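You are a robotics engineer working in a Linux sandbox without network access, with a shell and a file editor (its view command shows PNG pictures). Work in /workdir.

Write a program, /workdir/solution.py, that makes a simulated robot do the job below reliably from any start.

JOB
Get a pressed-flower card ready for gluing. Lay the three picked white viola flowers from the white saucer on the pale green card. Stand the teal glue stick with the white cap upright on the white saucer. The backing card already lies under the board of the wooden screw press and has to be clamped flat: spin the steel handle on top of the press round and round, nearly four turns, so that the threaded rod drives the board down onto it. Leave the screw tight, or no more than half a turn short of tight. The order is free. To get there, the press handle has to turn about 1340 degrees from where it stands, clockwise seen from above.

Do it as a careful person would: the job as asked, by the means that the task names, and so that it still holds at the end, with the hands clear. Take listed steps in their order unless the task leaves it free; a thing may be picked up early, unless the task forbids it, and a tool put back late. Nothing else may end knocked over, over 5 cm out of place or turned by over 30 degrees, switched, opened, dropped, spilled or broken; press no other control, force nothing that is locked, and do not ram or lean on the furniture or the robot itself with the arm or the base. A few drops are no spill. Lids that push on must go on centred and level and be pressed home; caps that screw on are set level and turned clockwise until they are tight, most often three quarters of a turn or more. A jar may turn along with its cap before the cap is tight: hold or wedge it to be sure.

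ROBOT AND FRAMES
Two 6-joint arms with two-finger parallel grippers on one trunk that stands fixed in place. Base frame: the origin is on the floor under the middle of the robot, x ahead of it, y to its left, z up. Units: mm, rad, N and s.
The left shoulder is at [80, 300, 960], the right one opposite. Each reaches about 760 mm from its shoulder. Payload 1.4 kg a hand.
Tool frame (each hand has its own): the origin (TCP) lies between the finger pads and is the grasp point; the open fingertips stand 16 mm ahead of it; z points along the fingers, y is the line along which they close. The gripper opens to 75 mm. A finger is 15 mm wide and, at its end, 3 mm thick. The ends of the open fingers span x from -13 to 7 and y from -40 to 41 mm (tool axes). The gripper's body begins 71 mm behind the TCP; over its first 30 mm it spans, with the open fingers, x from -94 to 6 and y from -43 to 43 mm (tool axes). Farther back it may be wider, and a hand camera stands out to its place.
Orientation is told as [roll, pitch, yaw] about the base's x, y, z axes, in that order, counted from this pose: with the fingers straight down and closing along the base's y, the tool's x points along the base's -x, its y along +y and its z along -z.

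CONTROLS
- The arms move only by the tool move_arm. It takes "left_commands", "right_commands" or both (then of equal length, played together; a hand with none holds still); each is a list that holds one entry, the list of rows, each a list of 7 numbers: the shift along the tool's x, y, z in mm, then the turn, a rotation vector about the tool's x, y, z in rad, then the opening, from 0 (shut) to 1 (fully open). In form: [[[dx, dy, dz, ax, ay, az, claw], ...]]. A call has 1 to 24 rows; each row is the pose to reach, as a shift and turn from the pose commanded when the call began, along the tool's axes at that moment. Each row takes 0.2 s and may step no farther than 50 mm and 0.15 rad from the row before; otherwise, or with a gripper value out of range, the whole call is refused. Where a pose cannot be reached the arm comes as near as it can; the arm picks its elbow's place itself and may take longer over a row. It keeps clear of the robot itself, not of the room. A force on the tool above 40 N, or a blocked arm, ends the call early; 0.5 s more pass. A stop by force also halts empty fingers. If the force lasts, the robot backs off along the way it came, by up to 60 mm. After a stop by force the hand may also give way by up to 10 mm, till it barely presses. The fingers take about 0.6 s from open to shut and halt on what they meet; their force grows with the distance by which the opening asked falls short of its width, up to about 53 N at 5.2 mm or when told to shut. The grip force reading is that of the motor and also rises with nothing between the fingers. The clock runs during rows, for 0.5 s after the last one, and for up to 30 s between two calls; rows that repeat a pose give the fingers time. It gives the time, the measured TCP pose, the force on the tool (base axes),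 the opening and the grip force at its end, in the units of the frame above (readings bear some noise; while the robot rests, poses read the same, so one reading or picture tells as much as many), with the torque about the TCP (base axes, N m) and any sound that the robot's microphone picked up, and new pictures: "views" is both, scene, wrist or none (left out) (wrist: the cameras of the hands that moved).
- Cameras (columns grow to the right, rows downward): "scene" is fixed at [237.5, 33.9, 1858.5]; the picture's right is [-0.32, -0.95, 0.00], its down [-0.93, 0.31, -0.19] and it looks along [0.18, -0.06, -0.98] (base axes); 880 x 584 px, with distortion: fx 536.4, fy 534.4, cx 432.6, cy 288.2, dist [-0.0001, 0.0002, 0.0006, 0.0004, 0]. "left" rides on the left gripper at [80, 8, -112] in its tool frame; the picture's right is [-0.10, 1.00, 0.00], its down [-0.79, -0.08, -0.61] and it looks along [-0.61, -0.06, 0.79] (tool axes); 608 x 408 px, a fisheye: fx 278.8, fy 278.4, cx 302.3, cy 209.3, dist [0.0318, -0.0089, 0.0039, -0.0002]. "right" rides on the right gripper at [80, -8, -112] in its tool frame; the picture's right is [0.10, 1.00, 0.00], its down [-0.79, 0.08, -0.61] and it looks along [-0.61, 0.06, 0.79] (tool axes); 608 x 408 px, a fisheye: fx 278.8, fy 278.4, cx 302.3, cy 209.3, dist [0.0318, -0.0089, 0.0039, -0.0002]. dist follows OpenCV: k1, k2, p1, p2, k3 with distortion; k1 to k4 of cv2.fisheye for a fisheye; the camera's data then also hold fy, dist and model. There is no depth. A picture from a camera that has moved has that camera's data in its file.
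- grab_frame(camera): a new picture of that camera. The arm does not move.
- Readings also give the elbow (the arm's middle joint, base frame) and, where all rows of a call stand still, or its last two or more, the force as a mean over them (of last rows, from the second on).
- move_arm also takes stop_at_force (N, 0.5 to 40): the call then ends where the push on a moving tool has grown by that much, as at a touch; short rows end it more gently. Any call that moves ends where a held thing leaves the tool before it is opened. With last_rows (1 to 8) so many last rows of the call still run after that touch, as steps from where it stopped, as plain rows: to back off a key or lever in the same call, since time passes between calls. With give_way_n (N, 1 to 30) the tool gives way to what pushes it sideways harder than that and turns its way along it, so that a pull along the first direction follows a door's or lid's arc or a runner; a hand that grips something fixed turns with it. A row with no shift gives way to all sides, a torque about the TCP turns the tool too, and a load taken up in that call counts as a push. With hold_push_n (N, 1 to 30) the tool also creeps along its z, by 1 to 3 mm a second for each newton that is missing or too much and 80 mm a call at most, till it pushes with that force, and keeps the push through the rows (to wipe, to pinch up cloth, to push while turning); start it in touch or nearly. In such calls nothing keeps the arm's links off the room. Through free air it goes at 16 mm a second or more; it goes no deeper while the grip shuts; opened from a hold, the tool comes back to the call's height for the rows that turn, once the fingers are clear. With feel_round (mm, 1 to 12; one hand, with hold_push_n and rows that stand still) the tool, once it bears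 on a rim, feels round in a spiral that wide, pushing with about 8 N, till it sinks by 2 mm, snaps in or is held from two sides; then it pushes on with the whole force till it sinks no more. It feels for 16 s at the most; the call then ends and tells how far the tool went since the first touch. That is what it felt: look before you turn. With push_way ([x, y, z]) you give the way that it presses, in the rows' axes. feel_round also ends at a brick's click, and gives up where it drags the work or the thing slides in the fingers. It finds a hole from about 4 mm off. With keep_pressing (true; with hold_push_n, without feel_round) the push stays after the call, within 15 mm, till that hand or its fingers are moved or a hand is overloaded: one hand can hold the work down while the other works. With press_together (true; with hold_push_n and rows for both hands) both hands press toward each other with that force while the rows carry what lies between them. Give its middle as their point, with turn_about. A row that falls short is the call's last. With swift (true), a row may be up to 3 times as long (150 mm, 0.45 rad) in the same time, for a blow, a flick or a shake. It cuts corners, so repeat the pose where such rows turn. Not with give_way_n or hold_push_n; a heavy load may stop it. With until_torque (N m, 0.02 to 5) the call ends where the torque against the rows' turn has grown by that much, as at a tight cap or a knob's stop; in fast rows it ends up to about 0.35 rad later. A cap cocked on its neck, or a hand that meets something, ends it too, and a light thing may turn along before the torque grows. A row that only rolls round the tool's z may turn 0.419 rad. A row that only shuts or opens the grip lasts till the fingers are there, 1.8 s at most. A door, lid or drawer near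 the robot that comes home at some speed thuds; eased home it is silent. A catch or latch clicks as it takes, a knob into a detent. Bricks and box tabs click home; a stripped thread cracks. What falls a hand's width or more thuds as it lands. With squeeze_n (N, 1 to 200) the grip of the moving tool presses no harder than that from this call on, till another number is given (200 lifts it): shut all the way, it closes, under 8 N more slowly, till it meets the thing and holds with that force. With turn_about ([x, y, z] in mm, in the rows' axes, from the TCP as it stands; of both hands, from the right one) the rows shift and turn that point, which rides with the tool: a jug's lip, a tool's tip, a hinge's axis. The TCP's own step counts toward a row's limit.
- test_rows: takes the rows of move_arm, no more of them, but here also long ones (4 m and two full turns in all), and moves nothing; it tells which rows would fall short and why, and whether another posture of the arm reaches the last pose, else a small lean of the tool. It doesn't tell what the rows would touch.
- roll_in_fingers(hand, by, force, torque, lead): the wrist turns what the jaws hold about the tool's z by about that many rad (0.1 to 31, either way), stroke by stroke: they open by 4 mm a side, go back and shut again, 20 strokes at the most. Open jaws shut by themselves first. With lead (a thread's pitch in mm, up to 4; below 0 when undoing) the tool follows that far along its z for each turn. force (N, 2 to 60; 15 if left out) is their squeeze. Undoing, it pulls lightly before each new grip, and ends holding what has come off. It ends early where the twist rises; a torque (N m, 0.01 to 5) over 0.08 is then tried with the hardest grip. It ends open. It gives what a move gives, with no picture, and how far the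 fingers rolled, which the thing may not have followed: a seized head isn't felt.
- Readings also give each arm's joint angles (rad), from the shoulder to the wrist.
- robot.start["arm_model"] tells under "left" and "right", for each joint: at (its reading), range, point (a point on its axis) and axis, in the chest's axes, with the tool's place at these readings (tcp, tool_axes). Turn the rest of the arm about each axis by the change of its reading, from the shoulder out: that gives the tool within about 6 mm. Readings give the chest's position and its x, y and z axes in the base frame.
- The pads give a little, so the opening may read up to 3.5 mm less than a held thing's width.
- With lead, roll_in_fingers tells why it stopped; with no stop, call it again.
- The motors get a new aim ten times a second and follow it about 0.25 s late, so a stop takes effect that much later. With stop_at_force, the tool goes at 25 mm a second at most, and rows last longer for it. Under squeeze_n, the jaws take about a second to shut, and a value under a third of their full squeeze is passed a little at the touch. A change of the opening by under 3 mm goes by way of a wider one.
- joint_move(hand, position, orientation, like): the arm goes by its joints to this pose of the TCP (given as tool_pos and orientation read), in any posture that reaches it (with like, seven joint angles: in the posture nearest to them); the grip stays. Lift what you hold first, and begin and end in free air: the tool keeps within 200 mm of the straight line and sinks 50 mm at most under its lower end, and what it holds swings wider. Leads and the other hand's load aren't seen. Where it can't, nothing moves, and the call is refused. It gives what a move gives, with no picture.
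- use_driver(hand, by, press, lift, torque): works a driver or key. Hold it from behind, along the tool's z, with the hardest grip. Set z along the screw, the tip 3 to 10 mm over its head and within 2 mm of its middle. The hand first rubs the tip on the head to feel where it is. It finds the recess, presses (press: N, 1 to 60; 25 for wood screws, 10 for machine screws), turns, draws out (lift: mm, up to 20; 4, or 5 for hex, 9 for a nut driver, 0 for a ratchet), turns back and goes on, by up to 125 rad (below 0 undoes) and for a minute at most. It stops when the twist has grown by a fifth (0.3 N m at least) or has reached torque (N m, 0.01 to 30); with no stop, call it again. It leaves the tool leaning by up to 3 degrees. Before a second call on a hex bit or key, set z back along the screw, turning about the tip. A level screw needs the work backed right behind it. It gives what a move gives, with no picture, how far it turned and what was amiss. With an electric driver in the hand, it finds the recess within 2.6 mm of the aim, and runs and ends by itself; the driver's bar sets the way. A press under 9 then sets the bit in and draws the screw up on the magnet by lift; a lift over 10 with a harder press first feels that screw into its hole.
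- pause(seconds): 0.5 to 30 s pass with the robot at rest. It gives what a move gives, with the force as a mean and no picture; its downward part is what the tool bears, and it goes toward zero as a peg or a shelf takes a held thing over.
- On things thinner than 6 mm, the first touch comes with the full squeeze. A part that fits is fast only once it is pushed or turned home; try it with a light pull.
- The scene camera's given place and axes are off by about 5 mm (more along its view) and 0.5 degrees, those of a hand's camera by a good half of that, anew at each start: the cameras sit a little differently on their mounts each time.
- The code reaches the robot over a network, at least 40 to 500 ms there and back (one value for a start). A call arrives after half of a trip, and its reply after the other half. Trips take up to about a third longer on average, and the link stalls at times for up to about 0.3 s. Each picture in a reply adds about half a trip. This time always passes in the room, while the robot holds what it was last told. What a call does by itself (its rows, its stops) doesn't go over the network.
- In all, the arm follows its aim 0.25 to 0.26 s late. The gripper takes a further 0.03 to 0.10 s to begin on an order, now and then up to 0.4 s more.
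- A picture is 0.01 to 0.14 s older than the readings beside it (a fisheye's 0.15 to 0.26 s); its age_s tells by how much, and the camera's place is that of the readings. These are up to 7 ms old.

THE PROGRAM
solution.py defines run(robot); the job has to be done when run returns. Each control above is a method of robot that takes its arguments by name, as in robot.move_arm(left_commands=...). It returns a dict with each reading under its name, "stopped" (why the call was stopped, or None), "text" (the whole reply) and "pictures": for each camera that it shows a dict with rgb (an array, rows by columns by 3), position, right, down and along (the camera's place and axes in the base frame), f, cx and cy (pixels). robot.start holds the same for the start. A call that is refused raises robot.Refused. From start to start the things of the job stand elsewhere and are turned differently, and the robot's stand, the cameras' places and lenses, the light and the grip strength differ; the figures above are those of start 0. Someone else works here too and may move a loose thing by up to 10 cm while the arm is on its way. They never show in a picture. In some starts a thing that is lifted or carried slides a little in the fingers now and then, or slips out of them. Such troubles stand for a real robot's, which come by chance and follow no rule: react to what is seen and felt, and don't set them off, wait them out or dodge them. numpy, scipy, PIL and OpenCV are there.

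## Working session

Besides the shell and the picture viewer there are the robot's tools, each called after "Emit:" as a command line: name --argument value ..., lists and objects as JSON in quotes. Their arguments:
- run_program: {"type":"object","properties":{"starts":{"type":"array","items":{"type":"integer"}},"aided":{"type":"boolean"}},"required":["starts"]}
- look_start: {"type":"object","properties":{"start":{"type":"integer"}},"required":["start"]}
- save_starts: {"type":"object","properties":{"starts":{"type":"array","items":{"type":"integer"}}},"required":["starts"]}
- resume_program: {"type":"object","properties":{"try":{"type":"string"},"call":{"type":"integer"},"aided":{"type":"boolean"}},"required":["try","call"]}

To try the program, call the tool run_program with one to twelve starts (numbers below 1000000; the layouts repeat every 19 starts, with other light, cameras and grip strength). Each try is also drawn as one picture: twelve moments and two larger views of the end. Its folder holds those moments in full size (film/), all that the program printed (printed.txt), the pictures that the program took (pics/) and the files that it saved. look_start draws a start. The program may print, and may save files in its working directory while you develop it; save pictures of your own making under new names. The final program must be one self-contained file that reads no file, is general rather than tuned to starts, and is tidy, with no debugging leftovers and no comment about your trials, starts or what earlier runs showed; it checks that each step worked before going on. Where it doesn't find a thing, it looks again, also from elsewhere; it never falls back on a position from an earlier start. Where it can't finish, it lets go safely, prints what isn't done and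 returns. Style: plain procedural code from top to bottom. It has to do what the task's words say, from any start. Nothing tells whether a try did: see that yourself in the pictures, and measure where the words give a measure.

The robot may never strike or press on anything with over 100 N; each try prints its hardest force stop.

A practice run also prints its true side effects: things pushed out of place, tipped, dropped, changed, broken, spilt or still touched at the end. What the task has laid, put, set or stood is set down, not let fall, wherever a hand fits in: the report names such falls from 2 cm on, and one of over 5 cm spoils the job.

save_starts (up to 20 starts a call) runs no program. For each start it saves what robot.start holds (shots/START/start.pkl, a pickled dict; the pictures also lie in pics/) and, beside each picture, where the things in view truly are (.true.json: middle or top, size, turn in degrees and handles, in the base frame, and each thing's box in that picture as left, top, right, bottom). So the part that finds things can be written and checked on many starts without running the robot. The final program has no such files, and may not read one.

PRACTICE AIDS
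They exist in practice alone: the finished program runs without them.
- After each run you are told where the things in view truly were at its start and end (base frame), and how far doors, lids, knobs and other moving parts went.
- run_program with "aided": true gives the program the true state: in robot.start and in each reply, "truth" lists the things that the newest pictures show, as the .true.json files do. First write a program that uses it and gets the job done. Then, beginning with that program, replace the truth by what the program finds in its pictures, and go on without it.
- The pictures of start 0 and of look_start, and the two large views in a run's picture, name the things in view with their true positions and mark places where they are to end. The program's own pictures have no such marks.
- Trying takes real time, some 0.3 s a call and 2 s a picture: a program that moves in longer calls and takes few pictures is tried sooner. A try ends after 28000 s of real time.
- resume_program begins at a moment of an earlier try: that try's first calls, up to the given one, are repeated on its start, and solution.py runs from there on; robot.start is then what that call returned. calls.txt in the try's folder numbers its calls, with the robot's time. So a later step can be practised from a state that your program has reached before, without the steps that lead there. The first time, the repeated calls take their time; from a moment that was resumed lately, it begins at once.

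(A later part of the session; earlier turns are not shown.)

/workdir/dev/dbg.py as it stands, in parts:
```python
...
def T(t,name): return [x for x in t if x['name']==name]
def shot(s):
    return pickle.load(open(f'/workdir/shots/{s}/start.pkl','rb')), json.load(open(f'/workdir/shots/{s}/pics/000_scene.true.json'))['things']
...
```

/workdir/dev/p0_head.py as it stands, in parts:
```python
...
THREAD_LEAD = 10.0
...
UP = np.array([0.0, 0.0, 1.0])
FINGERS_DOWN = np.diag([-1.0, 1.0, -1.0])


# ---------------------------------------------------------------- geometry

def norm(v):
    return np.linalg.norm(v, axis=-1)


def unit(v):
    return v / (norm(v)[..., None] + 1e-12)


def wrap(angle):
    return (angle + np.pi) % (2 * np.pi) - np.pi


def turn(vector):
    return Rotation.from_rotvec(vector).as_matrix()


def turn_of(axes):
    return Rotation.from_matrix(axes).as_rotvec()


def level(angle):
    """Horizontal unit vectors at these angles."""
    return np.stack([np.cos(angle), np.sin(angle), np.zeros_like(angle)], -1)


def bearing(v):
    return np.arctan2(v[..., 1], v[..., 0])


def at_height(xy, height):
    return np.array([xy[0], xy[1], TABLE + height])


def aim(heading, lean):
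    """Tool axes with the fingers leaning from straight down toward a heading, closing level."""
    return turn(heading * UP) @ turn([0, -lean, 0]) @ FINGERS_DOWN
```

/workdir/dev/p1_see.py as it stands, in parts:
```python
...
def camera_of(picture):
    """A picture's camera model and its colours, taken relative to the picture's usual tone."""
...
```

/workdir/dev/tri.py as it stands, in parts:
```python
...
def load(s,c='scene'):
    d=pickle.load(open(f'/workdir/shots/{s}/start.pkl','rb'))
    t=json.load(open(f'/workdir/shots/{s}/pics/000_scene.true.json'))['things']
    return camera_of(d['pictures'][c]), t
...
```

```bash
cd /workdir; cat dev/dbg.py dev/mot.py dev/e2.py; cat dev/t6.py dev/t5.py
```

```text
import json,pickle,time,sys,glob
from mont import mont
exec(open('/workdir/dev/p0_head.py').read()+open('/workdir/dev/p1_see.py').read())
np.set_printoptions(suppress=True, linewidth=200, precision=1)
MOUNT={'left':(np.array([80,8,-112.]),np.array([[-0.098,0.995,0],[-0.788,-0.077,-0.611],[-0.608,-0.059,0.792]]).T),'right':(np.array([80,-8,-112.]),np.array([[0.098,0.995,0],[-0.788,0.077,-0.611],[-0.608,0.06,0.792]]).T)}
def T(t,name): return [x for x in t if x['name']==name]
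def shot(s):
    return pickle.load(open(f'/workdir/shots/{s}/start.pkl','rb')), json.load(open(f'/workdir/shots/{s}/pics/000_scene.true.json'))['things']
def pic(path):
    d=json.load(open(path[:-4]+'.json')); d['rgb']=cv2.imread(path)[:,:,::-1].copy()
    c=camera_of(d); c['bgr']=d['rgb'][:,:,::-1].copy()
    for h in MOUNT:
        if path.endswith(h+'.png'):
            c['tool']=c['axes']@MOUNT[h][1].T; c['pivot']=c['position']-c['tool']@MOUNT[h][0]; c['hand']=h
    return c
def dots(im,px,col=(0,0,255),k=1,r=1):
    for p in np.reshape(px,(-1,2)):
        if np.all(np.abs(p)<5000): cv2.circle(im,(int(round(((p[0]+.5)*k-.5)*16)),int(round(((p[1]+.5)*k-.5)*16))),int(r*16),col,-1,cv2.LINE_AA,4)
def rep(f,true=(0,0),yaw=None):
    if not f: return 'NONE'
    r=str(f['pose'][:2]-np.array(true[:2]))
    if yaw is not None: r+=' y%.0f'%(np.degrees(wrap(2*(f['pose'][2]-np.radians(yaw))))/2)
    return r+' e'+str(f['error']*[1,57.3,57.3])+' %.2f/%.2f'%(f['share'],f['extent'])

class Hand:
    def __init__(s, robot, name):
        s.r, s.n = robot, name
        s.p = np.array(robot.start[name + "_tool_pos"]); s.R = axes_of(robot.start[name + "_orientation"]); s.c = 1.0
        s.last = robot.start
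    def show(s, tag, rep):
        s.last = rep
        p = np.array(rep[s.n + "_tool_pos"]); R = axes_of(rep[s.n + "_orientation"])
        print(tag, "t", rep["time"], "cmd", s.p.round(1), "err", (p - s.p).round(1), "rot", np.degrees(Rot.from_matrix(R @ s.R.T).as_rotvec()).round(1),
              "F", rep[s.n + "_force"], "w", rep[s.n + "_gripper_width"], rep[s.n + "_gripper_force"], "stop", rep["stopped"])
    def jm(s, p, R, tag=""):
        rep = s.r.joint_move(hand=s.n, position=[float(x) for x in p], orientation=[float(x) for x in rpy_of(R)])
        s.p, s.R = np.array(p, float), R
        s.show("jm " + tag, rep)
        return rep
    def path(s, way, tag="", step=30.0, turn=0.12, hold=0, **kw):
        poses = []
        p0, R0, c0 = s.p, s.R, s.c
        for p, R, c in way:
            p = p0 if p is None else np.array(p, float); R = R0 if R is None else R; c = c0 if c is None else c
            rv = Rot.from_matrix(R0.T @ R).as_rotvec()
            n = int(max(1, np.ceil(np.linalg.norm(p - p0) / step), np.ceil(np.linalg.norm(rv) / turn)))
            for i in range(1, n + 1):
                poses.append((p0 + (p - p0) * i / n, R0 @ rotv(rv * i / n), c))
            p0, R0, c0 = p, R, c
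        poses += [poses[-1]] * hold
        views = kw.pop("views", None)
        while poses:
            part, poses = poses[:24], poses[24:]
            rows = [[float(x) for x in (*(s.R.T @ (p - s.p)), *Rot.from_matrix(s.R.T @ R).as_rotvec(), c)] for p, R, c in part]
            a = dict(kw)
            if views and not poses: a["views"] = views
            rep = s.r.move_arm(**{s.n + "_commands": [rows]}, **a)
            s.p, s.R, s.c = part[-1]
            s.show("mv " + tag, rep)
            if rep["stopped"]: print(rep["text"]); break
        return rep
    def go(s, p=None, R=None, c=None, tag="", **kw):
        return s.path([(p, R, c)], tag, **kw)

def thing(rep, name):
    return [t for t in rep["truth"] if t["name"] == name]

def run(robot):
    np.set_printoptions(suppress=True, linewidth=200)
    L, Rr = Hand(robot, "left"), Hand(robot, "right")
    F = [np.array(t["centre"]) for t in thing(robot.start, "picked viola flower")]
    S = np.array(thing(robot.start, "saucer")[0]["centre"])
    C = np.array(thing(robot.start, "green mount board")[0]["top"])
    P = np.array(thing(robot.start, "press handle")[0]["pivot"])
    L.jm([397, 280, 930], aim(0, 0))
    f = F[2]
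    h = np.arctan2(*(f - S)[1::-1]); lean = 0.3
    R = aim(h, lean)
    tip = R @ [1, 0, 16]
    L.go([f[0], f[1], 800] - tip, R, 0.58, views="wrist", hold=1)
    L.go([f[0], f[1], 772] - tip, step=10)
    for i in range(8):
        L.go(L.p + [0, 0, -2], tag="down")
    L.go(views="wrist")
    L.go(c=0.0, squeeze_n=4, views="wrist", hold=3)
    rep = L.go(L.p + [0, 0, 35], step=10, views="both")
    print(thing(rep, "picked viola flower"))
    rep = L.go([C[0], C[1], 790] - tip, aim(0.3, lean), step=20, views="both")
    print(thing(rep, "picked viola flower"))
    L.go([C[0], C[1], 768] - tip, step=10)
    for i in range(6):
        L.go(L.p + [0, 0, -2], tag="down")
    L.go(c=0.55, hold=2)
    rep = L.go(L.p + [0, 0, 60], step=15, views="both")
    print(thing(rep, "picked viola flower"))
    L.go([380, 220, 920], aim(0, 0))
    # handle
    u = np.arctan2(P[1] + 300, P[0] - 60)
    def pose(phi, r, z, dh=0.0, lean=1.05):
        a = u + np.pi - np.radians(phi)
        R = aim(u + dh, lean)
        return np.array([P[0] + r * np.cos(a), P[1] + r * np.sin(a), z]) - R @ [1, 0, 16], R
    Rr.jm([397, -300, 960], aim(0, 0))
    Rr.go([440, -230, 1030], aim(u, 1.0), 0.0)
    Rr.go(*pose(20, 110, 1000), views="wrist")
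    Rr.go(*pose(30, 58, 1000), step=15)
    for phi in range(40, 150, 15):
        rep = Rr.go(*pose(phi, 58, 1000 - max(0, phi - 60) / 36), step=8, views="wrist")
        print(phi, [t["now"] for t in thing(rep, "press handle")], rep["right_joint angles"])
    Rr.path([(*pose(110, 80, 1005), None), (*pose(40, 120, 1020), None)], views="both")
from dbg import *
import dbg
# per-edge mean residual (mm, outward positive) of the press model over many pictures
cams=[]
for s in range(39):
    c=pic(f'/workdir/shots/{s}/pics/000_scene.png'); f=find_press(c,(1,0.001)); cams.append((c,f))
P=np.array([622,-113,np.radians(135)])
def show(c,f,k=4,half=90):
    v=corrected(c,f['error']); m=project(v,at_height(f['pose'],100)).astype(int)
    im=cv2.resize(c['bgr'],None,fx=k,fy=k,interpolation=cv2.INTER_CUBIC)
    dots(im,project(v,press_outline(v,f['pose'])(f['pose'])[0]),k=k,r=2)
    im=cv2.copyMakeBorder(im,800,800,800,800,cv2.BORDER_CONSTANT)
    return cv2.resize(im[800+(m[1]-half)*k:800+(m[1]+half)*k,800+(m[0]-half)*k:800+(m[0]+half)*k],(600,600))
ims=[show(*cams[i],half=h) for i,h in ((9,125),(0,95),(3,125),(24,125))]
from t1 import moved
for f,e in (('037',None),('039',None)):
    c=pic(f'/workdir/runs/002_start0/pics/{f}_right.png')
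    fit=dict(pose=P+[-1,-4,0.04],error=np.array([3,0.005,-0.017]))
    cb=with_brown(c)
    fit=fit_outline(cb,'brown',press_outline(corrected(cb,fit['error']),fit['pose']),fit['pose'],(5,3,2),0.08,(5,0.07),fit['error'])
    print(rep(fit,P,135)); ims.append(show(c,fit,half=130))
mont(ims,3,'/tmp/m.png')
from dbg import *
S=np.array([354,184,770.]);C=np.array([450,47.]);P=np.array([622,-113,np.radians(135)])
ims=[]
for f in sorted(glob.glob('/workdir/runs/00[23]_start0/pics/0*_left.png')):
    c=pic(f)
    if c['pivot'][2]>950 or '000_' in f: continue
    fs=find_saucer(c,S,100,(5,0.07)); fc=find_card(c,C,100,(5,0.07))
    v=corrected(c,fs['error']) if fs else c
    fl=find_flowers(v,lambda p:6)
    print(f[-12:],'S',rep(fs,S),'C',rep(fc,C,-44),'F',[x[:2].round(1).tolist() for x in fl])
    im=c['bgr'].copy(); im[c['black']]//=2; im[c['black'],0]+=80
    if fs: dots(im,project(v,saucer_outline(fs['pose'])[0]))
    if fc: dots(im,project(corrected(c,fc['error']),card_outline(fc['pose'])[0]))
    if fl: dots(im,project(v,np.array(fl)))
    ims.append(im)
ims=[ims[0],ims[6],ims[9]]
for f in sorted(glob.glob('/workdir/runs/00[23]_start0/pics/0*_right.png')):
    c=pic(f)
    if '000_' in f: continue
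    fp=fit_press(c,P+[8,-8,0],(5,0.07))
    k=find_knob(corrected(c,fp['error']),fp['pose'],250) if fp else None
    print(f[-13:],rep(fp,P,135),k and np.degrees(k))
    im=c['bgr'].copy(); im[c['black']]//=2; im[c['black'],0]+=80
    if fp:
        v=corrected(c,fp['error']); dots(im,project(v,press_outline(v,fp['pose'])(fp['pose'])[0]))
        if k is not None: dots(im,project(v,np.array([at_height(fp['pose'],250+z)+r*level(k) for z,r in ((0,-76),(0,0),(0,76),(5,68),(46,68))])),(0,255,0),r=2)
    if len(ims)<6: ims.append(im)
mont(ims,3,'/tmp/m.png')
```

View /workdir/start0/pics/000_scene.png

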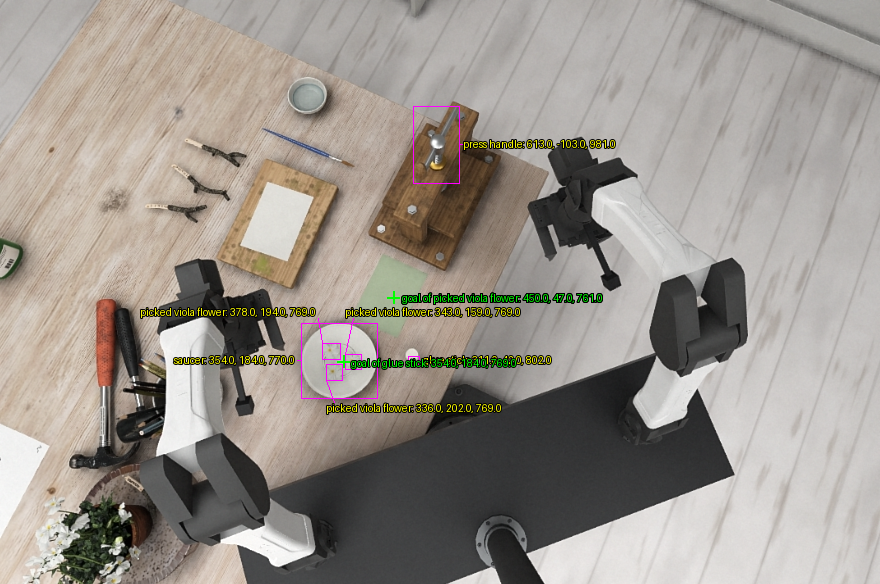

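```bash
cd /workdir; cat dev/geo.py dev/mont.py dev/t4.py; cat runs/003_start0/printed.txt | cut -c1-260; python3 -c "
import json;d=json.load(open('shots/0/pics/000_scene.true.json'));
for t in d['things']: print(t)"
```

```text
import numpy as np, cv2
from scipy.spatial.transform import Rotation as Rot

DOWN = np.diag([-1.0, 1.0, -1.0])

def unit(v):
    v = np.asarray(v, float)
    return v / np.linalg.norm(v, axis=-1, keepdims=True)

def rotv(v):
    return Rot.from_rotvec(v).as_matrix()

def axes_of(rpy):
    return Rot.from_euler("xyz", rpy).as_matrix() @ DOWN

def rpy_of(R):
    return Rot.from_matrix(R @ DOWN).as_euler("xyz")

def aim(heading, lean, roll=0.0):
    return rotv([0, 0, heading]) @ rotv([0, -lean, 0]) @ DOWN @ rotv([0, 0, roll])

def camera_of(pic):
    R = np.array([pic["right"], pic["down"], pic["along"]], float).T
    u, _, vt = np.linalg.svd(R)
    return dict(p=np.array(pic["position"], float), R=u @ vt, fx=pic["f"], fy=pic.get("fy", pic["f"]),
                cx=pic["cx"], cy=pic["cy"], k=np.array(pic.get("dist", [0] * 5), float),
                fish=pic.get("model") == "fisheye", rgb=pic.get("rgb"))

def project(cam, P):
    Q = (np.asarray(P, float) - cam["p"]) @ cam["R"]
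    x, y, z = Q[..., 0], Q[..., 1], Q[..., 2]
    k = cam["k"]
    if cam["fish"]:
        r = np.hypot(x, y) + 1e-9
        t = np.arctan2(r, z)
        t2 = t * t
        s = t * (1 + t2 * (k[0] + t2 * (k[1] + t2 * (k[2] + t2 * k[3])))) / r
        a, b = x * s, y * s
    else:
        z = np.maximum(z, 1.0)
        x, y = x / z, y / z
        r2 = x * x + y * y
        s = 1 + r2 * (k[0] + r2 * (k[1] + r2 * k[4]))
        a = x * s + 2 * k[2] * x * y + k[3] * (r2 + 2 * x * x)
        b = y * s + k[2] * (r2 + 2 * y * y) + 2 * k[3] * x * y
    return np.stack([cam["fx"] * a + cam["cx"], cam["fy"] * b + cam["cy"]], -1)

def rays(cam, px):
    px = np.asarray(px, float)
    a, b = (px[..., 0] - cam["cx"]) / cam["fx"], (px[..., 1] - cam["cy"]) / cam["fy"]
    k = cam["k"]
    if cam["fish"]:
        d = np.hypot(a, b) + 1e-12
        t = d
        for _ in range(8):
            t2 = t * t
            t = d / (1 + t2 * (k[0] + t2 * (k[1] + t2 * (k[2] + t2 * k[3]))))
        v = np.stack([a / d * np.sin(t), b / d * np.sin(t), np.cos(t)], -1)
    else:
        x, y = a, b
        for _ in range(6):
            r2 = x * x + y * y
            s = 1 + r2 * (k[0] + r2 * (k[1] + r2 * k[4]))
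            x, y = ((a - 2 * k[2] * x * y - k[3] * (r2 + 2 * x * x)) / s,
                    (b - k[2] * (r2 + 2 * y * y) - 2 * k[3] * x * y) / s)
        v = unit(np.stack([x, y, np.ones_like(x)], -1))
    return v @ cam["R"].T

def on_plane(cam, px, z):
    d = rays(cam, px)
    return cam["p"] + d * ((z - cam["p"][2]) / d[..., 2])[..., None]

def top_view(cam, centre, z, half, step=1.0):
    g = np.arange(-half, half + step / 2, step)
    X, Y = np.meshgrid(centre[0] + g, centre[1] + g)
    m = project(cam, np.stack([X, Y, np.full_like(X, z)], -1)).astype(np.float32)
    return cv2.remap(cam["rgb"], m[..., 0], m[..., 1], cv2.INTER_CUBIC)
import sys,cv2,numpy as np
def mont(ims,cols,out,scale=1.0):
    h=max(i.shape[0] for i in ims); w=max(i.shape[1] for i in ims)
    ims=[cv2.copyMakeBorder(i,0,h-i.shape[0],0,w-i.shape[1],cv2.BORDER_CONSTANT) for i in ims]
    while len(ims)%cols: ims.append(np.zeros_like(ims[0]))
    m=np.vstack([np.hstack(ims[i:i+cols]) for i in range(0,len(ims),cols)])
    if scale!=1: m=cv2.resize(m,None,fx=scale,fy=scale,interpolation=cv2.INTER_AREA if scale<1 else cv2.INTER_CUBIC)
    cv2.imwrite(out,m)
if __name__=='__main__':
    ims=[]
    for f in sys.argv[3:]:
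        i=cv2.imread(f); cv2.putText(i,f.split('/')[-1][:-4],(5,15),0,0.5,(0,0,255),1); ims.append(i)
    mont(ims,int(sys.argv[1]),'/tmp/m.png',float(sys.argv[2]))
import json,pickle,time,sys
exec(open('p0_head.py').read()+open('p1_see.py').read())
np.set_printoptions(suppress=True, linewidth=200, precision=1)
def T(t,name): return [x for x in t if x['name']==name]
def shot(s):
    return pickle.load(open(f'/workdir/shots/{s}/start.pkl','rb')), json.load(open(f'/workdir/shots/{s}/pics/000_scene.true.json'))['things']
def rep(f,true,yaw=None):
    if not f: return 'NONE'
    r=str(f['pose'][:2]-true[:2])
    if yaw is not None: r+=' y%.0f'%(np.degrees(wrap(2*(f['pose'][2]-np.radians(yaw))))/2)
    return r+' e'+str(f['error']*[1,57.3,57.3])+' %.2f/%.2f'%(f['share'],f['extent'])
if __name__=='__main__':
  for s in range(39):
    d,t=shot(s); t0=time.time()
    cam=camera_of(d['pictures']['scene'])
    S=np.array(T(t,'saucer')[0]['centre']); C=T(t,'green mount board')[0]; P=np.array(T(t,'press handle')[0]['pivot'])
    fs=find_saucer(cam,[450,50],400,(1,0.001)); fc=find_card(cam,[450,50],400,(1,0.001)); fp=find_press(cam,(1,0.001))
    fl=find_flowers(cam,lambda p:6)
    fl=[f for f in fl if norm(f[:2]-[450,50])<350]
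    ex=lambda x:re.sub(r' e\[.*?\]','',x)
    print(s,'S',ex(rep(fs,S)),'C',ex(rep(fc,C['top'],C['yaw']+3)),'P',ex(rep(fp,P,135)),'F',len(fl),sum(norm(f-S)<50 for f in fl),'%.1fs'%(time.time()-t0))
jm  t 1.1 cmd [397. 280. 930.] err [-1.1  1.7 -5.7] rot [-0.1  0.8 -0.2] F [1.9, 0.8, -2.9] w 75.1 0.0 stop None
mv  t 3.2 cmd [374.5 192.5 815.6] err [1.2 0.2 3.8] rot [-0.7 -0.4 -0.3] F [0.5, 0.9, 1.2] w 44.1 0.1 stop None
mv  t 4.8 cmd [374.5 192.5 787.6] err [0.4 0.5 3.2] rot [-0.5 -0.2  0. ] F [0.1, -0.6, 1.9] w 44.1 0.0 stop None
mv down t 5.9 cmd [374.5 192.5 785.6] err [0.8 0.3 2.1] rot [-0.4 -0.1  0.1] F [-1.0, 0.8, 1.8] w 44.1 0.0 stop None
mv down t 7.0 cmd [374.5 192.5 783.6] err [ 0.6 -0.5  3.5] rot [-0.5 -0.2  0. ] F [-0.7, -0.2, 1.3] w 44.1 0.0 stop None
mv down t 8.1 cmd [374.5 192.5 781.6] err [ 1.1 -0.8  3.7] rot [-0.5 -0.3 -0. ] F [-0.6, 1.2, 4.1] w 44.1 0.1 stop None
mv down t 9.2 cmd [374.5 192.5 779.6] err [ 0.7 -0.6  3.9] rot [-0.4 -0.   0.1] F [-1.5, 1.0, 2.0] w 44.1 0.0 stop None
mv down t 10.3 cmd [374.5 192.5 777.6] err [0.8 0.3 5.4] rot [-0.4 -0.   0.1] F [-1.9, 0.1, 5.2] w 44.1 0.3 stop None
mv down t 11.5 cmd [374.5 192.5 775.6] err [ 0.6 -0.8  7.4] rot [-0.4 -0.   0.1] F [-1.0, 1.4, 5.4] w 44.1 0.1 stop None
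mv down t 12.5 cmd [374.5 192.5 773.6] err [ 0.6 -0.8  9.3] rot [-0.4 -0.   0.1] F [-1.6, 0.2, 7.0] w 44.1 0.1 stop None
mv down t 13.6 cmd [374.5 192.5 771.6] err [ 0.6 -0.8 11.2] rot [-0.4 -0.   0.1] F [-2.4, 0.8, 8.4] w 44.1 0.7 stop None
mv  t 14.7 cmd [374.5 192.5 771.6] err [ 0.7 -0.8 11.2] rot [-0.4 -0.1  0.1] F [-2.1, 0.9, 7.9] w 44.1 0.0 stop None
mv  t 17.9 cmd [374.5 192.5 771.6] err [-0.   2.3 10.5] rot [ 0.9 -0.1 -0.1] F [-3.5, 1.7, 7.4] w 29.3 5.0 stop None
mv  t 19.8 cmd [374.5 192.5 806.6] err [-3.   3.  -5.1] rot [0.9 0.6 0.1] F [-0.1, 1.5, -3.5] w 29.3 5.4 stop None
[{'name': 'picked viola flower', 'centre': [338.0, 200.0, 769.0], 'size': [31.0, 29.0, 6.0], 'yaw': 133.0, 'tilt': 0, 'foot_top_z': [766.0, 772.0]}, {'name': 'picked viola flower', 'centre': [344.0, 157.0, 769.0], 'size': [31.0, 29.0, 6.0], 'yaw': 134.0, 'tilt
mv  t 22.8 cmd [446.5  45.5 805.6] err [1.5 1.9 3.3] rot [-0.5 -0.5  0.1] F [-5.6, 3.8, 0.4] w 29.3 4.6 stop None
[{'name': 'picked viola flower', 'centre': [338.0, 200.0, 769.0], 'size': [31.0, 29.0, 6.0], 'yaw': 133.0, 'tilt': 0, 'foot_top_z': [766.0, 772.0]}, {'name': 'picked viola flower', 'centre': [344.0, 157.0, 769.0], 'size': [31.0, 29.0, 6.0], 'yaw': 134.0, 'tilt
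mv  t 24.6 cmd [446.5  45.5 783.6] err [ 3.2 -0.1  6.7] rot [-0.6 -0.6  0.2] F [-0.4, -0.1, 2.3] w 29.3 4.9 stop None
mv down t 25.8 cmd [446.5  45.5 781.6] err [ 2.9 -0.1  7.1] rot [-0.6 -0.6  0.2] F [-1.2, 0.9, 2.1] w 29.3 4.8 stop None
mv down t 26.8 cmd [446.5  45.5 779.6] err [ 3.  -0.4  7. ] rot [-0.6 -0.6  0.2] F [0.1, 0.1, 1.0] w 29.3 4.2 stop None
mv down t 28.0 cmd [446.5  45.5 777.6] err [ 3.  -0.4  6.5] rot [-0.6 -0.6  0.2] F [-0.4, 0.8, 1.7] w 29.3 5.2 stop None
mv down t 29.1 cmd [446.5  45.5 775.6] err [ 3.  -0.4  7.6] rot [-0.7 -0.6  0.1] F [0.7, -0.2, 1.8] w 29.3 5.2 stop None
mv down t 30.2 cmd [446.5  45.5 773.6] err [1.7 0.1 6.2] rot [-0.4 -0.3  0.2] F [-1.2, 3.0, 1.7] w 29.3 4.9 stop None
mv down t 31.3 cmd [446.5  45.5 771.6] err [1.7 0.1 8. ] rot [-0.4 -0.3  0.2] F [-0.3, 1.2, 2.3] w 29.3 5.0 stop None
mv  t 32.9 cmd [446.5  45.5 771.6] err [ 2.5 -1.1  8.3] rot [-0.5 -0.5  0. ] F [-2.3, 3.2, 1.4] w 41.2 0.2 stop None
mv  t 34.6 cmd [446.5  45.5 831.6] err [-3.2  3.  -8.7] rot [0.4 0.7 0.1] F [1.4, -0.5, -3.2] w 41.2 0.1 stop None
[{'name': 'picked viola flower', 'centre': [338.0, 200.0, 769.0], 'size': [31.0, 29.0, 6.0], 'yaw': 133.0, 'tilt': 0, 'foot_top_z': [766.0, 772.0]}, {'name': 'picked viola flower', 'centre': [344.0, 157.0, 769.0], 'size': [31.0, 29.0, 6.0], 'yaw': 134.0, 'tilt
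mv  t 37.2 cmd [380. 220. 920.] err [ 0.9 -0.7 -5.2] rot [ 0.6 -0.2  0.3] F [4.5, -2.4, 0.0] w 41.2 0.0 stop None
jm  t 38.4 cmd [ 397. -300.  960.] err [-1.2  0.3 -4.8] rot [0.2 0.8 0.2] F [-1.9, -0.3, -2.3] w 75.1 0.1 stop None
mv  t 41.0 cmd [ 440. -230. 1030.] err [ 0.6 -1.9 -0.1] rot [ 0.1  0.2 -0.6] F [2.9, -0.3, 2.5] w 0.0 40.5 stop None
mv  t 42.9 cmd [ 499.3 -114.2 1008.8] err [-5.7 -4.2 -3.1] rot [-0.5  0.5  0.4] F [-4.0, -2.5, -0.6] w 0.0 40.2 stop None
mv  t 44.7 cmd [ 552.5 -105.6 1008.8] err [-1.7  0.5  0.9] rot [ 0.1 -0.5  0. ] F [-6.5, -2.0, -1.6] w 0.0 40.7 stop None
mv  t 45.9 cmd [ 555.4  -95.9 1008.8] err [-0.3 -2.9  1.9] rot [-0.1 -0.4  0.3] F [-2.8, -1.9, -0.6] w 0.0 41.2 stop None
40 [1080.0] [0.405, 0.304, 0.0, 1.686, 0.098, 1.642, 0.037]
mv  t 47.4 cmd [ 562.7  -82.6 1008.8] err [-0.4 -2.7  2.6] rot [ 0.1 -0.5  0.1] F [-4.5, -3.7, -3.1] w 0.0 40.8 stop None
55 [1080.0] [0.428, 0.349, 0.0, 1.623, 0.115, 1.663, 0.051]
mv  t 48.7 cmd [ 573.3  -71.8 1008.6] err [-1.4 -4.2  2.5] rot [-0.3  0.1 -0.1] F [-8.1, -3.4, -1.6] w 0.0 40.9 stop None
70 [1089.1] [0.44, 0.403, 0.0, 1.541, 0.155, 1.677, 0.056]
mv  t 50.1 cmd [ 586.3  -64.  1008.1] err [-1.3 -4.   2.9] rot [-0.3 -0.  -0.3] F [-7.6, -4.4, -1.7] w 0.0 40.7 stop None
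85 [1104.2] [0.443, 0.463, 0.0, 1.457, 0.176, 1.682, 0.058]
mv  t 51.6 cmd [ 600.8  -59.8 1007.7] err [-1.8 -2.9  3.6] rot [-0.3 -0.2 -0.3] F [-8.5, -3.8, -1.3] w 0.0 40.9 stop None
100 [1118.8] [0.442, 0.524, 0.0, 1.363, 0.208, 1.684, 0.058]
mv  t 53.0 cmd [ 616.   -59.6 1007.3] err [-3.1 -1.5  4.7] rot [-0.2 -0.3 -0.7] F [-5.1, -2.7, -1.2] w 0.0 40.4 stop None
115 [1131.2] [0.435, 0.576, 0.0, 1.283, 0.232, 1.681, 0.058]
mv  t 54.4 cmd [ 630.7  -63.3 1006.9] err [-4.   0.6  4.9] rot [ 0.2 -0.2 -0.4] F [-8.9, -2.6, -1.8] w 0.0 40.8 stop None
130 [1144.5] [0.417, 0.63, 0.0, 1.199, 0.26, 1.66, 0.052]
mv  t 55.8 cmd [ 643.9  -70.7 1006.5] err [-5.4  3.9  5.3] rot [0.3 0.2 0.1] F [-7.7, -2.4, -1.5] w 0.0 41.1 stop None
145 [1156.0] [0.396, 0.677, 0.0, 1.119, 0.298, 1.632, 0.042]
mv  t 58.3 cmd [ 497.7  -73.1 1028.8] err [ 0.3 -3.  -1.6] rot [-0.3  0.4  0.1] F [4.9, 2.3, 0.9] w 0.0 40.9 stop None
{'name': 'picked viola flower', 'centre': [336.0, 202.0, 769.0], 'size': [31.0, 29.0, 6.0], 'yaw': 135.0, 'tilt': 0, 'foot_top_z': [766.0, 772.0], 'box': [326, 364, 342, 380]}
{'name': 'green mount board', 'top': [450.0, 47.0, 761.0], 'size': [120.0, 80.0], 'yaw': -47.0}
{'name': 'picked viola flower', 'centre': [343.0, 159.0, 769.0], 'size': [31.0, 29.0, 6.0], 'yaw': 135.0, 'tilt': 0, 'foot_top_z': [766.0, 772.0], 'box': [345, 354, 361, 369]}
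{'name': 'picked viola flower', 'centre': [378.0, 194.0, 769.0], 'size': [31.0, 29.0, 6.0], 'yaw': 135.0, 'tilt': 0, 'foot_top_z': [766.0, 772.0], 'box': [322, 343, 340, 359]}
{'name': 'glue stick', 'centre': [311.0, 42.0, 802.0], 'size': [24.0, 24.0, 84.0], 'yaw': 135.0, 'tilt': 0, 'foot_top_z': [760.0, 843.0], 'box': [408, 356, 419, 364]}
{'name': 'saucer', 'centre': [354.0, 184.0, 770.0], 'size': [150.0, 148.0, 20.0], 'yaw': 135.0, 'tilt': 0, 'foot_top_z': [760.0, 780.0], 'box': [301, 323, 377, 398]}
{'name': 'press handle', 'centre': [613.0, -103.0, 981.0], 'handles': [[574.0, -65.0, 1038.0]], 'moves': 'turns', 'axis': [0.0, 0.0, -1.0], 'pivot': [622.0, -113.0, 1010.0], 'now': 1080.0, 'shut_open': [0.0, 2520.0], 'box': [413, 106, 459, 183]}
{'name': 'pencil with a grey lead', 'centre': [383.0, 424.0, 833.0], 'size': [134.0, 7.0, 7.0], 'yaw': -87.0, 'tilt': 81, 'foot_top_z': [766.0, 900.0]}
{'name': 'pencil with a brown lead', 'centre': [369.0, 425.0, 834.0], 'size': [134.0, 7.0, 7.0], 'yaw': -121.0, 'tilt': 82, 'foot_top_z': [767.0, 901.0]}
{'name': 'eight-b graphite pencil', 'centre': [351.0, 434.0, 842.0], 'size': [152.0, 8.0, 8.0], 'yaw': -95.0, 'tilt': 84, 'foot_top_z': [766.0, 918.0]}
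{'name': 'pencil with a green lead', 'centre': [416.0, 440.0, 838.0], 'size': [149.0, 7.0, 7.0], 'yaw': 18.0, 'tilt': 95, 'foot_top_z': [766.0, 911.0]}
{'name': 'charcoal pencil', 'centre': [344.0, 440.0, 847.0], 'size': [162.0, 7.0, 7.0], 'yaw': 57.0, 'tilt': 83, 'foot_top_z': [767.0, 928.0]}
{'name': 'pencil with a violet lead', 'centre': [425.0, 456.0, 842.0], 'size': [154.0, 7.0, 7.0], 'yaw': -23.0, 'tilt': 83, 'foot_top_z': [766.0, 919.0]}
{'name': 'pencil with a slate grey lead', 'centre': [345.0, 453.0, 844.0], 'size': [158.0, 8.0, 8.0], 'yaw': -122.0, 'tilt': 77, 'foot_top_z': [766.0, 922.0]}
{'name': 'pencil with a yellow lead', 'centre': [361.0, 447.0, 821.0], 'size': [144.0, 7.0, 7.0], 'yaw': -99.0, 'tilt': 48, 'foot_top_z': [765.0, 876.0]}
{'name': 'four-b graphite pencil', 'centre': [337.0, 453.0, 844.0], 'size': [157.0, 7.0, 7.0], 'yaw': -159.0, 'tilt': 79, 'foot_top_z': [766.0, 922.0]}
```

```bash
cd /workdir/dev; cat > p2_move.py <<'EOF'


# ---------------------------------------------------------------- moving the hands

def hand_of(robot, name):
    """A hand's state. place and axes are what it was last told, error is what its readings lack."""
    hand = dict(robot=robot, name=name, side=1 if name == "left" else -1, claw=1.0, error=np.zeros(3))
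    note(hand, robot.start)
    hand.update(place=hand["read"], axes=hand["read_axes"], home=hand["read"] + 50 * UP)
    return hand


def note(hand, reply):
    name = hand["name"]
    hand.update(read=np.array(reply[name + "_tool_pos"], float), width=reply[name + "_gripper_width"],
                force=np.array(reply[name + "_force"], float),
                read_axes=Rotation.from_euler("xyz", reply[name + "_orientation"]).as_matrix() @ FINGERS_DOWN)


def tips_at(hand):
    """Where the middle between the fingertips is."""
    return hand["read"] + hand["error"][0] * UP + turn(np.r_[hand["error"][1:], 0]) @ hand["read_axes"] @ TIPS


def order_for(hand, tips, axes):
    """The pose to ask for so that the fingertips get to this place with these axes."""
    return tips - axes @ TIPS - hand["error"][0] * UP, turn(np.r_[hand["error"][1:], 0]).T @ axes


def swing_to(hand, tips, axes):
    """Go by the joints through free air. This also settles what the hand was last told."""
    place, axes = order_for(hand, tips, axes)
    orientation = Rotation.from_matrix(axes @ FINGERS_DOWN).as_euler("xyz")
    reply = hand["robot"].joint_move(hand=hand["name"], position=place.tolist(), orientation=orientation.tolist())
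    note(hand, reply)
    hand.update(place=place, axes=axes)


def send(hand, orders, step=25.0, rest=0, **options):
    """Run through these poses in straight lines. Tells whether the hand got through without a stop."""
    poses = [(hand["place"], hand["axes"])]
    for place, axes in orders:
        start, start_axes = poses[-1]
        rotation = turn_of(start_axes.T @ axes)
        count = int(np.ceil(max(norm(place - start) / step, norm(rotation) / 0.12, 1e-6)))
        poses += [(start + t * (place - start), start_axes @ turn(t * rotation)) for t in np.arange(1, count + 1) / count]
    poses = poses[1:] + poses[-1:] * rest
    for first in range(0, len(poses), 24):
        part = poses[first:first + 24]
        rows = [np.r_[(place - hand["place"]) @ hand["axes"], turn_of(hand["axes"].T @ axes), hand["claw"]].tolist()
                for place, axes in part]
        reply = hand["robot"].move_arm(**{hand["name"] + "_commands": [rows]}, **options)
        note(hand, reply)
        if reply["stopped"]:
            hand.update(place=hand["read"], axes=hand["read_axes"])
            return False
        hand["place"], hand["axes"] = part[-1]
    return True


def move(hand, way, step=25.0):
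    """Take the fingertips along a way of places and axes."""
    return send(hand, [order_for(hand, tips, axes) for tips, axes in way], step)


def nudge(hand, shift, step=12.0):
    return send(hand, [(hand["place"] + shift, hand["axes"])], step)


def set_claw(hand, width, squeeze=20):
    hand["claw"] = width / 75.0
    send(hand, [], rest=3, squeeze_n=squeeze)


def look(hand):
    """A new picture from the hand's camera."""
    reply = hand["robot"].grab_frame(camera=hand["name"])
    return dict(camera_of(reply["pictures"][hand["name"]]), pivot=hand["read"])


def overview(robot):
    return camera_of(robot.grab_frame(camera="scene")["pictures"]["scene"])


# ---------------------------------------------------------------- reach and room

def arm_margin(hand, tips, axes):
    """How far a pose stays from the arm's limits, in mm of reach. Below 0 it is out of reach."""
    base = np.array([60.0, 300.0 * hand["side"], 960.0])
    wrist = tips - axes @ (TIPS + [43.8, 0, 166.5])
    out = level(bearing(wrist - base))
    across = np.cross(UP, out)
    link = unit(axes[:, 2] - (axes[:, 2] @ across) * across)
    span = wrist - 73.9 * link - base - 20 * out
    upper, fore, length = 264.0, 252.2, norm(span)
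    forearm = np.arctan2(span @ out, span[2]) + np.arccos(np.clip((fore**2 + length**2 - upper**2) / (2 * fore * length), -1, 1))
    pitch = wrap(np.arctan2(link @ out, link[2]) - forearm - 0.242)
    sideways = np.cross(np.cross(link, across), axes[:, 2])
    roll = np.arccos(np.clip(unit(sideways) @ axes[:, 1], -1, 1))
    joints = min(1.53 - abs(pitch), 1.3 - abs(np.arcsin(axes[:, 2] @ across)), 2.05 - roll)
    return min(upper + fore - length, length - 200, 100 * joints)


def hand_points(hand, width):
    """Points on the hand, from the middle between its fingertips, in the tool's axes."""
    fingers = [(x, side * y, 16 - 87 * t) for t in (0, 0.07, 0.15, 0.3, 0.45, 0.6, 0.8, 1) for side in (-1, 1)
               for x in np.linspace(6, -4 - 50 * t, 3) for y in (width / 2, max(width / 2 + 3 + 6 * t, 28 * t))]
    body = [(x, y, z) for z, back in ((-71, -94), (-100, -94), (-140, -125), (-170, -125), (-200, -125))
            for x in np.linspace(6, back, 6) for y in np.linspace(-44, 44, 5)]
    camera = [np.array([80, 8 * hand["side"], -114]) + 14 * np.array([x, y, z]) for x in (-1, 1) for y in (-1, 1) for z in (-1, 1)]
    stalk = [(x, 4 * hand["side"], -112) for x in (20, 35, 50)]
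    return np.array(fingers + body + camera + stalk, float) - TIPS


def block(middle, top, radius=0.0, half=(0.0, 0.0), yaw=0.0):
    """An upright obstacle: an oblong, widened by a radius, that reaches up to a height."""
    return at_height(middle, top), turn(yaw * UP), np.array(half), radius


def gaps(points, blocks):
    """Each point's distance from the nearest of the obstacles."""
    nearest = np.full(points.shape[:-1], 1000.0)
    for top, axes, half, radius in blocks:
        local = (points - top) @ axes
        beside, above = norm(np.maximum(np.abs(local[..., :2]) - half, 0)) - radius, local[..., 2]
        outside = np.hypot(np.maximum(beside, 0), np.maximum(above, 0))
        nearest = np.minimum(nearest, outside + np.minimum(np.maximum(beside, above), 0))
    return nearest
EOF
cat > p3_press.py <<'EOF'


# ---------------------------------------------------------------- the press

def press_heading(hand, press):
    return bearing(press[:2] - np.array([60.0, 300.0 * hand["side"]]))


def pushing_pose(hand, press, angle, height, lean, back=0.0):
    """The shut fingers on their circle round the screw. The angle runs clockwise from the arm's side."""
    heading = press_heading(hand, press)
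    swing = heading + np.interp(angle, [-1.35, STROKE_END], [0.44, -0.17])
    tips = at_height(press, height) + STROKE_RADIUS * level(heading + np.pi - angle) - back * level(swing)
    return tips, aim(swing, lean)


def stroke_way(hand, press, start, end, bar_height):
    """The way of one stroke, which takes the bar's end from one angle to another, and the way out."""
    angles = np.linspace(start - 0.66, end, int((end - start + 0.66) / 0.17) + 2)
    heights = bar_height - STROKE_DEPTH - THREAD_LEAD * np.maximum(angles - start, 0) / (2 * np.pi)
    for lean in np.arange(0.7, 1.3, 0.025):
        push = [pushing_pose(hand, press, a, h, lean) for a, h in zip(angles, heights)]
        if min(arm_margin(hand, *pose) for pose in push) > 16:
            break
    return push, lean
EOF
python3 - <<'EOF'
import re
s=open('/workdir/dev/p0_head.py').read()
if 'TIPS' not in s:
    s=s.replace('FINGERS_DOWN = np.diag([-1.0, 1.0, -1.0])\n','FINGERS_DOWN = np.diag([-1.0, 1.0, -1.0])\nTIPS = np.array([1.0, 0.0, 16.0])\nSTROKE_RADIUS, STROKE_DEPTH, STROKE_END = 56.0, 14.0, np.radians(148)\n')
open('/workdir/dev/p0_head.py','w').write(s)
EOF
cat > t7.py <<'EOF'
from dbg import *
exec(open('p2_move.py').read()+open('p3_press.py').read())
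R=dict(side=-1); 
print(arm_margin(R,np.array([397,-300,869.]),aim(0,0)))
for h in (-2.2,-2,-1,1,2,2.2): print(h,arm_margin(R,np.array([397,-300,869.]),aim(h,0)))
for s in range(19):
    d,t=shot(s); P=np.array(T(t,'press handle')[0]['pivot'][:2]+[np.radians(135)])
    out=[]
    for bar in (250,215):
        push,lean=stroke_way(R,P,np.radians(-39),STROKE_END,bar)
        pts=hand_points(R,0)
        beam=[block(P,178,0,(124,26),P[2]),block(P,187,15)]+[block(P[:2]+k*101*level(P[2])[:2],183,10) for k in (-1,1)]
        u=press_heading(R,P)
        g=[];g2=[];g3=[]
        angles=np.linspace(np.radians(-39)-.66,STROKE_END,len(push))
        for a,(tp,ax) in zip(angles,push):
            W=tp+pts@ax.T; g.append(gaps(W,beam).min())
            b=max(a-0.1,np.radians(-39))
            # trailing end with knob
            kb=[block(P[:2]+68*level(u-b)[:2],bar+46,11),block(P,bar+14,12),block(P[:2]+38*level(u-b)[:2],bar+5,4.5,(38,0),u-b)]
            g2.append(gaps(W,kb).min())
            kb=[block(P[:2]-68*level(u-b)[:2],bar+46,11)]
            g3.append(gaps(W,kb).min())
        out.append('lean %.2f beam %.0f trail %.0f lead knob first %.0f min %.0f'%(lean,min(g),min(g2),g3[0],min(g3)))
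    print(s,P[:2],'u%.0f'%np.degrees(u),out)
EOF
python3 t7.py
```

```text
48.245746716132906
-2.2 -3.3922301677209
-2 17.726718550830167
-1 51.394180618434305
1 51.394180618434305
2 17.726718550830167
2.2 -3.3922301677209
0 [ 622. -113.] u18 ['lean 0.93 beam 50 trail 9 lead knob first -0 min -10', 'lean 0.88 beam 16 trail 9 lead knob first -0 min -11']
1 [ 693. -113.] u16 ['lean 1.20 beam 27 trail 9 lead knob first 1 min -10', 'lean 1.15 beam 15 trail 9 lead knob first 0 min -10']
2 [658. -78.] u20 ['lean 1.10 beam 42 trail 9 lead knob first -0 min -10', 'lean 1.05 beam 15 trail 9 lead knob first 0 min -10']
3 [ 622. -113.] u18 ['lean 0.93 beam 50 trail 9 lead knob first -0 min -10', 'lean 0.88 beam 16 trail 9 lead knob first -0 min -11']
4 [ 622. -113.] u18 ['lean 0.93 beam 50 trail 9 lead knob first -0 min -10', 'lean 0.88 beam 16 trail 9 lead knob first -0 min -11']
5 [ 587. -148.] u16 ['lean 0.78 beam 51 trail 9 lead knob first 1 min -11', 'lean 0.72 beam 16 trail 9 lead knob first 2 min -11']
6 [ 622. -113.] u18 ['lean 0.93 beam 50 trail 9 lead knob first -0 min -10', 'lean 0.88 beam 16 trail 9 lead knob first -0 min -11']
7 [ 693. -113.] u16 ['lean 1.20 beam 27 trail 9 lead knob first 1 min -10', 'lean 1.15 beam 15 trail 9 lead knob first 0 min -10']
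8 [ 587. -148.] u16 ['lean 0.78 beam 51 trail 9 lead knob first 1 min -11', 'lean 0.72 beam 16 trail 9 lead knob first 2 min -11']
9 [658. -78.] u20 ['lean 1.10 beam 42 trail 9 lead knob first -0 min -10', 'lean 1.05 beam 15 trail 9 lead knob first 0 min -10']
10 [ 658. -148.] u14 ['lean 1.03 beam 43 trail 9 lead knob first 1 min -10', 'lean 0.98 beam 15 trail 9 lead knob first 0 min -10']
11 [658. -78.] u20 ['lean 1.10 beam 42 trail 9 lead knob first -0 min -10', 'lean 1.05 beam 15 trail 9 lead knob first 0 min -10']
12 [ 622. -113.] u18 ['lean 0.93 beam 50 trail 9 lead knob first -0 min -10', 'lean 0.88 beam 16 trail 9 lead knob first -0 min -11']
13 [ 552. -113.] u21 ['lean 0.70 beam 51 trail 10 lead knob first 1 min -11', 'lean 0.70 beam 16 trail 10 lead knob first 1 min -11']
14 [622. -42.] u25 ['lean 1.03 beam 50 trail 9 lead knob first 1 min -10', 'lean 0.98 beam 15 trail 9 lead knob first 0 min -10']
15 [ 622. -113.] u18 ['lean 0.93 beam 50 trail 9 lead knob first -0 min -10', 'lean 0.88 beam 16 trail 9 lead knob first -0 min -11']
16 [658. -78.] u20 ['lean 1.10 beam 42 trail 9 lead knob first -0 min -10', 'lean 1.05 beam 15 trail 9 lead knob first 0 min -10']
17 [ 622. -113.] u18 ['lean 0.93 beam 50 trail 9 lead knob first -0 min -10', 'lean 0.88 beam 16 trail 9 lead knob first -0 min -11']
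18 [ 587. -148.] u16 ['lean 0.78 beam 51 trail 9 lead knob first 1 min -11', 'lean 0.72 beam 16 trail 9 lead knob first 2 min -11']
```

```bash
cd /workdir/dev; cat > t8.py <<'EOF'
from dbg import *
exec(open('p2_move.py').read()+open('p3_press.py').read())
R=dict(side=-1)
def dense():
    f=[(x,s*y,16-87*t) for t in np.linspace(0,1,20) for s in(-1,1) for x in np.linspace(6,-4-50*t,6) for y in (0,max(3+6*t,28*t))]
    return np.r_[np.array(f)-TIPS,hand_points(R,0)]
pts=dense()
def seg(W,a,b,r):
    d=b-a; t=np.clip((W-a)@d/(d@d),0,1); return (norm(W-a-t[:,None]*d)-r).min()
def ev(P,bar,rad,sw0,sw1,lag,end):
    u=press_heading(R,P); start=np.radians(end-7-180)
    def pose(a,h,lean,back=0):
        sw=u+np.interp(a,[start-np.radians(lag),np.radians(end)],np.radians([sw0,sw1]))
        return at_height(P,h)+rad*level(u+np.pi-a)-back*level(sw),aim(sw,lean)
    angles=np.linspace(start-np.radians(lag),np.radians(end),24)
    for lean in np.arange(0.7,1.5,0.025):
        if min(arm_margin(R,*pose(a,bar-14,lean)) for a in angles)>16: break
    c=at_height(P,bar)
    def handle(W,b):
        e=level(u+np.pi-b)
        return min(seg(W,c+12*e,c+72*e,4.5),seg(W,c+68*e+10*UP,c+68*e+40*UP,11))
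    W=lambda p:p[0]+pts@p[1].T
    entry=min(handle(W(pose(angles[0],bar-14,lean,b)),start) for b in range(0,80,8))
    trail=min(handle(W(pose(a,bar-14,lean)),max(start,a-0.12)-np.pi) for a in angles[4:])
    hub=min(seg(W(pose(a,bar-14,lean)),c-30*UP,c+4*UP,12) for a in angles)
    beam=[block(P,178,0,(124,26),P[2]),block(P,187,15)]+[block(P[:2]+k*101*level(P[2])[:2],183,10) for k in (-1,1)]
    bm=min(gaps(W(pose(a,bar-14,lean)),beam).min() for a in angles)
    return 'l%.2f e%.0f t%.0f h%.0f b%.0f'%(lean,entry,trail,hub,bm)
for par in [(56,25,-10,38,148),(56,40,-10,38,148),(56,40,-10,48,148),(58,40,-15,45,150),(58,45,-20,45,155),(58,45,-10,45,145),(58,50,-15,50,145),(58,55,-20,55,145),(58,50,0,55,135)]:
    print(par,[ev(np.array([x,y,np.radians(135)]),bar,*par) for x,y,bar in((693,-113,250),(693,-113,212),(622,-113,230),(552,-113,212))])
EOF
python3 t8.py
```

```text
(56, 25, -10, 38, 148) ['l1.23 e1 t24 h10 b26', 'l1.15 e-0 t24 h10 b15', 'l0.90 e-2 t29 h11 b34', 'l0.70 e-3 t35 h16 b17']
(56, 40, -10, 38, 148) ['l1.25 e12 t24 h10 b24', 'l1.18 e10 t24 h10 b15', 'l0.90 e6 t29 h11 b34', 'l0.70 e6 t35 h16 b17']
(56, 40, -10, 48, 148) ['l1.30 e17 t24 h10 b21', 'l1.23 e15 t24 h10 b15', 'l0.95 e12 t28 h11 b34', 'l0.70 e11 t35 h16 b17']
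(58, 40, -15, 45, 150) ['l1.28 e18 t28 h14 b12', 'l1.20 e17 t28 h13 b7', 'l0.93 e13 t32 h14 b34', 'l0.70 e12 t38 h19 b17']
(58, 45, -20, 45, 155) ['l1.33 e25 t28 h14 b1', 'l1.28 e25 t28 h14 b0', 'l0.98 e19 t31 h14 b29', 'l0.70 e17 t38 h19 b17']
(58, 45, -10, 45, 145) ['l1.38 e20 t28 h14 b16', 'l1.33 e19 t28 h14 b13', 'l1.03 e15 t30 h13 b34', 'l0.70 e12 t38 h19 b17']
(58, 50, -15, 50, 145) ['l1.48 e27 t34 h19 b2', 'l1.48 e27 t34 h19 b0', 'l1.15 e22 t33 h18 b20', 'l0.72 e18 t39 h21 b17']
(58, 55, -20, 55, 145) ['l1.48 e33 t39 h23 b0', 'l1.48 e33 t39 h23 b0', 'l1.48 e33 t39 h23 b0', 'l0.88 e25 t40 h22 b16']
(58, 50, 0, 55, 135) ['l1.48 e21 t29 h14 b23', 'l1.48 e21 t29 h14 b15', 'l1.23 e17 t28 h13 b33', 'l0.83 e13 t34 h16 b16']
```

```bash
cd /workdir/dev; sed -i 's/STROKE_RADIUS, STROKE_DEPTH, STROKE_END = 56.0, 14.0, np.radians(148)/STROKE_RADIUS, STROKE_DEPTH, STROKE_END, STROKE_RUN_UP = 58.0, 14.0, np.radians(150), np.radians(45)/' p0_head.py
cat > p3_press.py <<'EOF'


# ---------------------------------------------------------------- the press

def press_heading(hand, press):
    return bearing(press[:2] - np.array([60.0, 300.0 * hand["side"]]))


def leaning(hand, tips, heading, least):
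    """The pose at this place and heading that leans no more than the arm's reach asks."""
    leans = np.arange(least, 1.35, 0.01)
    lean = next((lean for lean in leans if arm_margin(hand, tips, aim(heading, lean)) > 14), leans[-1])
    return tips, aim(heading, lean)


def pushing_pose(hand, press, angle, height, back=0.0):
    """The shut fingers on their circle round the screw. The angle runs clockwise from the arm's side."""
    toward = press_heading(hand, press)
    heading = toward + np.interp(angle, [-1.45, STROKE_END], [0.7, -0.17])
    tips = at_height(press, height) + STROKE_RADIUS * level(toward + np.pi - angle) - back * level(heading)
    return leaning(hand, tips, heading, 0.8)


def watching_pose(hand, press, distance=190.0, height=300.0, lean=0.7):
    toward = press_heading(hand, press)
    return leaning(hand, at_height(press, height) - distance * level(toward), toward, lean)


def stroke(hand, press, start, end, bar_height):
    """Push the bar's end on from one angle till the fingers are at another, and come back out."""
    angles = np.linspace(start - STROKE_RUN_UP, end, int((end - start + STROKE_RUN_UP) / 0.17) + 2)
    heights = bar_height - STROKE_DEPTH - THREAD_LEAD * np.maximum(angles - start, 0) / (2 * np.pi)
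    if move(hand, [pushing_pose(hand, press, angles[0], heights[0] + rise, 70.0) for rise in (75.0, 0.0)], 30):
        move(hand, [pushing_pose(hand, press, a, h) for a, h in zip(angles, heights)], 15)
    print("   end", (tips_at(hand) - pushing_pose(hand, press, angles[-1], heights[-1])[0]).round(1), hand["force"])
    move(hand, [pushing_pose(hand, press, end - 0.25, heights[-1] + 5), pushing_pose(hand, press, end - 0.4, heights[-1] + 75, 40.0),
                watching_pose(hand, press)], 25)
EOF
cat > e3.py <<'EOF'


def run(robot):
    np.set_printoptions(suppress=True, linewidth=200, precision=1)
    th = lambda rep: [t for t in rep["truth"] if t["name"] == "press handle"][0]
    press = np.r_[th(robot.start)["pivot"][:2], np.radians(135)]
    R = hand_of(robot, "right")
    swing_to(R, R["home"] - 16 * UP, aim(0, 0))
    move(R, [watching_pose(R, press, 260, 300, 0.5)])
    look(R)
    move(R, [watching_pose(R, press, 130, 330, 0.7)])
    look(R)
    move(R, [watching_pose(R, press)])
    look(R)
    set_claw(R, 0)
    look(R)
    u = press_heading(R, press)
    now = 1080
    for i in range(10):
        knob = np.radians(135 - (now - 1080))
        start = (u + np.pi - knob + 1.1) % np.pi - 1.1
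        bar = 250 - (now - 1080) / 36
        end = min(STROKE_END, start + np.radians(2520 - now + 25))
        stroke(R, press, start, end, bar)
        look(R)
        rep = robot.grab_frame(camera="scene")
        last, now = now, th(rep)["now"]
        print(i, "start %.0f end %.0f bar ends %.0f now %.0f" % (np.degrees(start), np.degrees(end), np.degrees(start) + now - last, now), rep["time"])
        if end < STROKE_END: break
EOF
cat p0_head.py p1_see.py p2_move.py p3_press.py e3.py > ../solution.py
```

```text
(no output)
```

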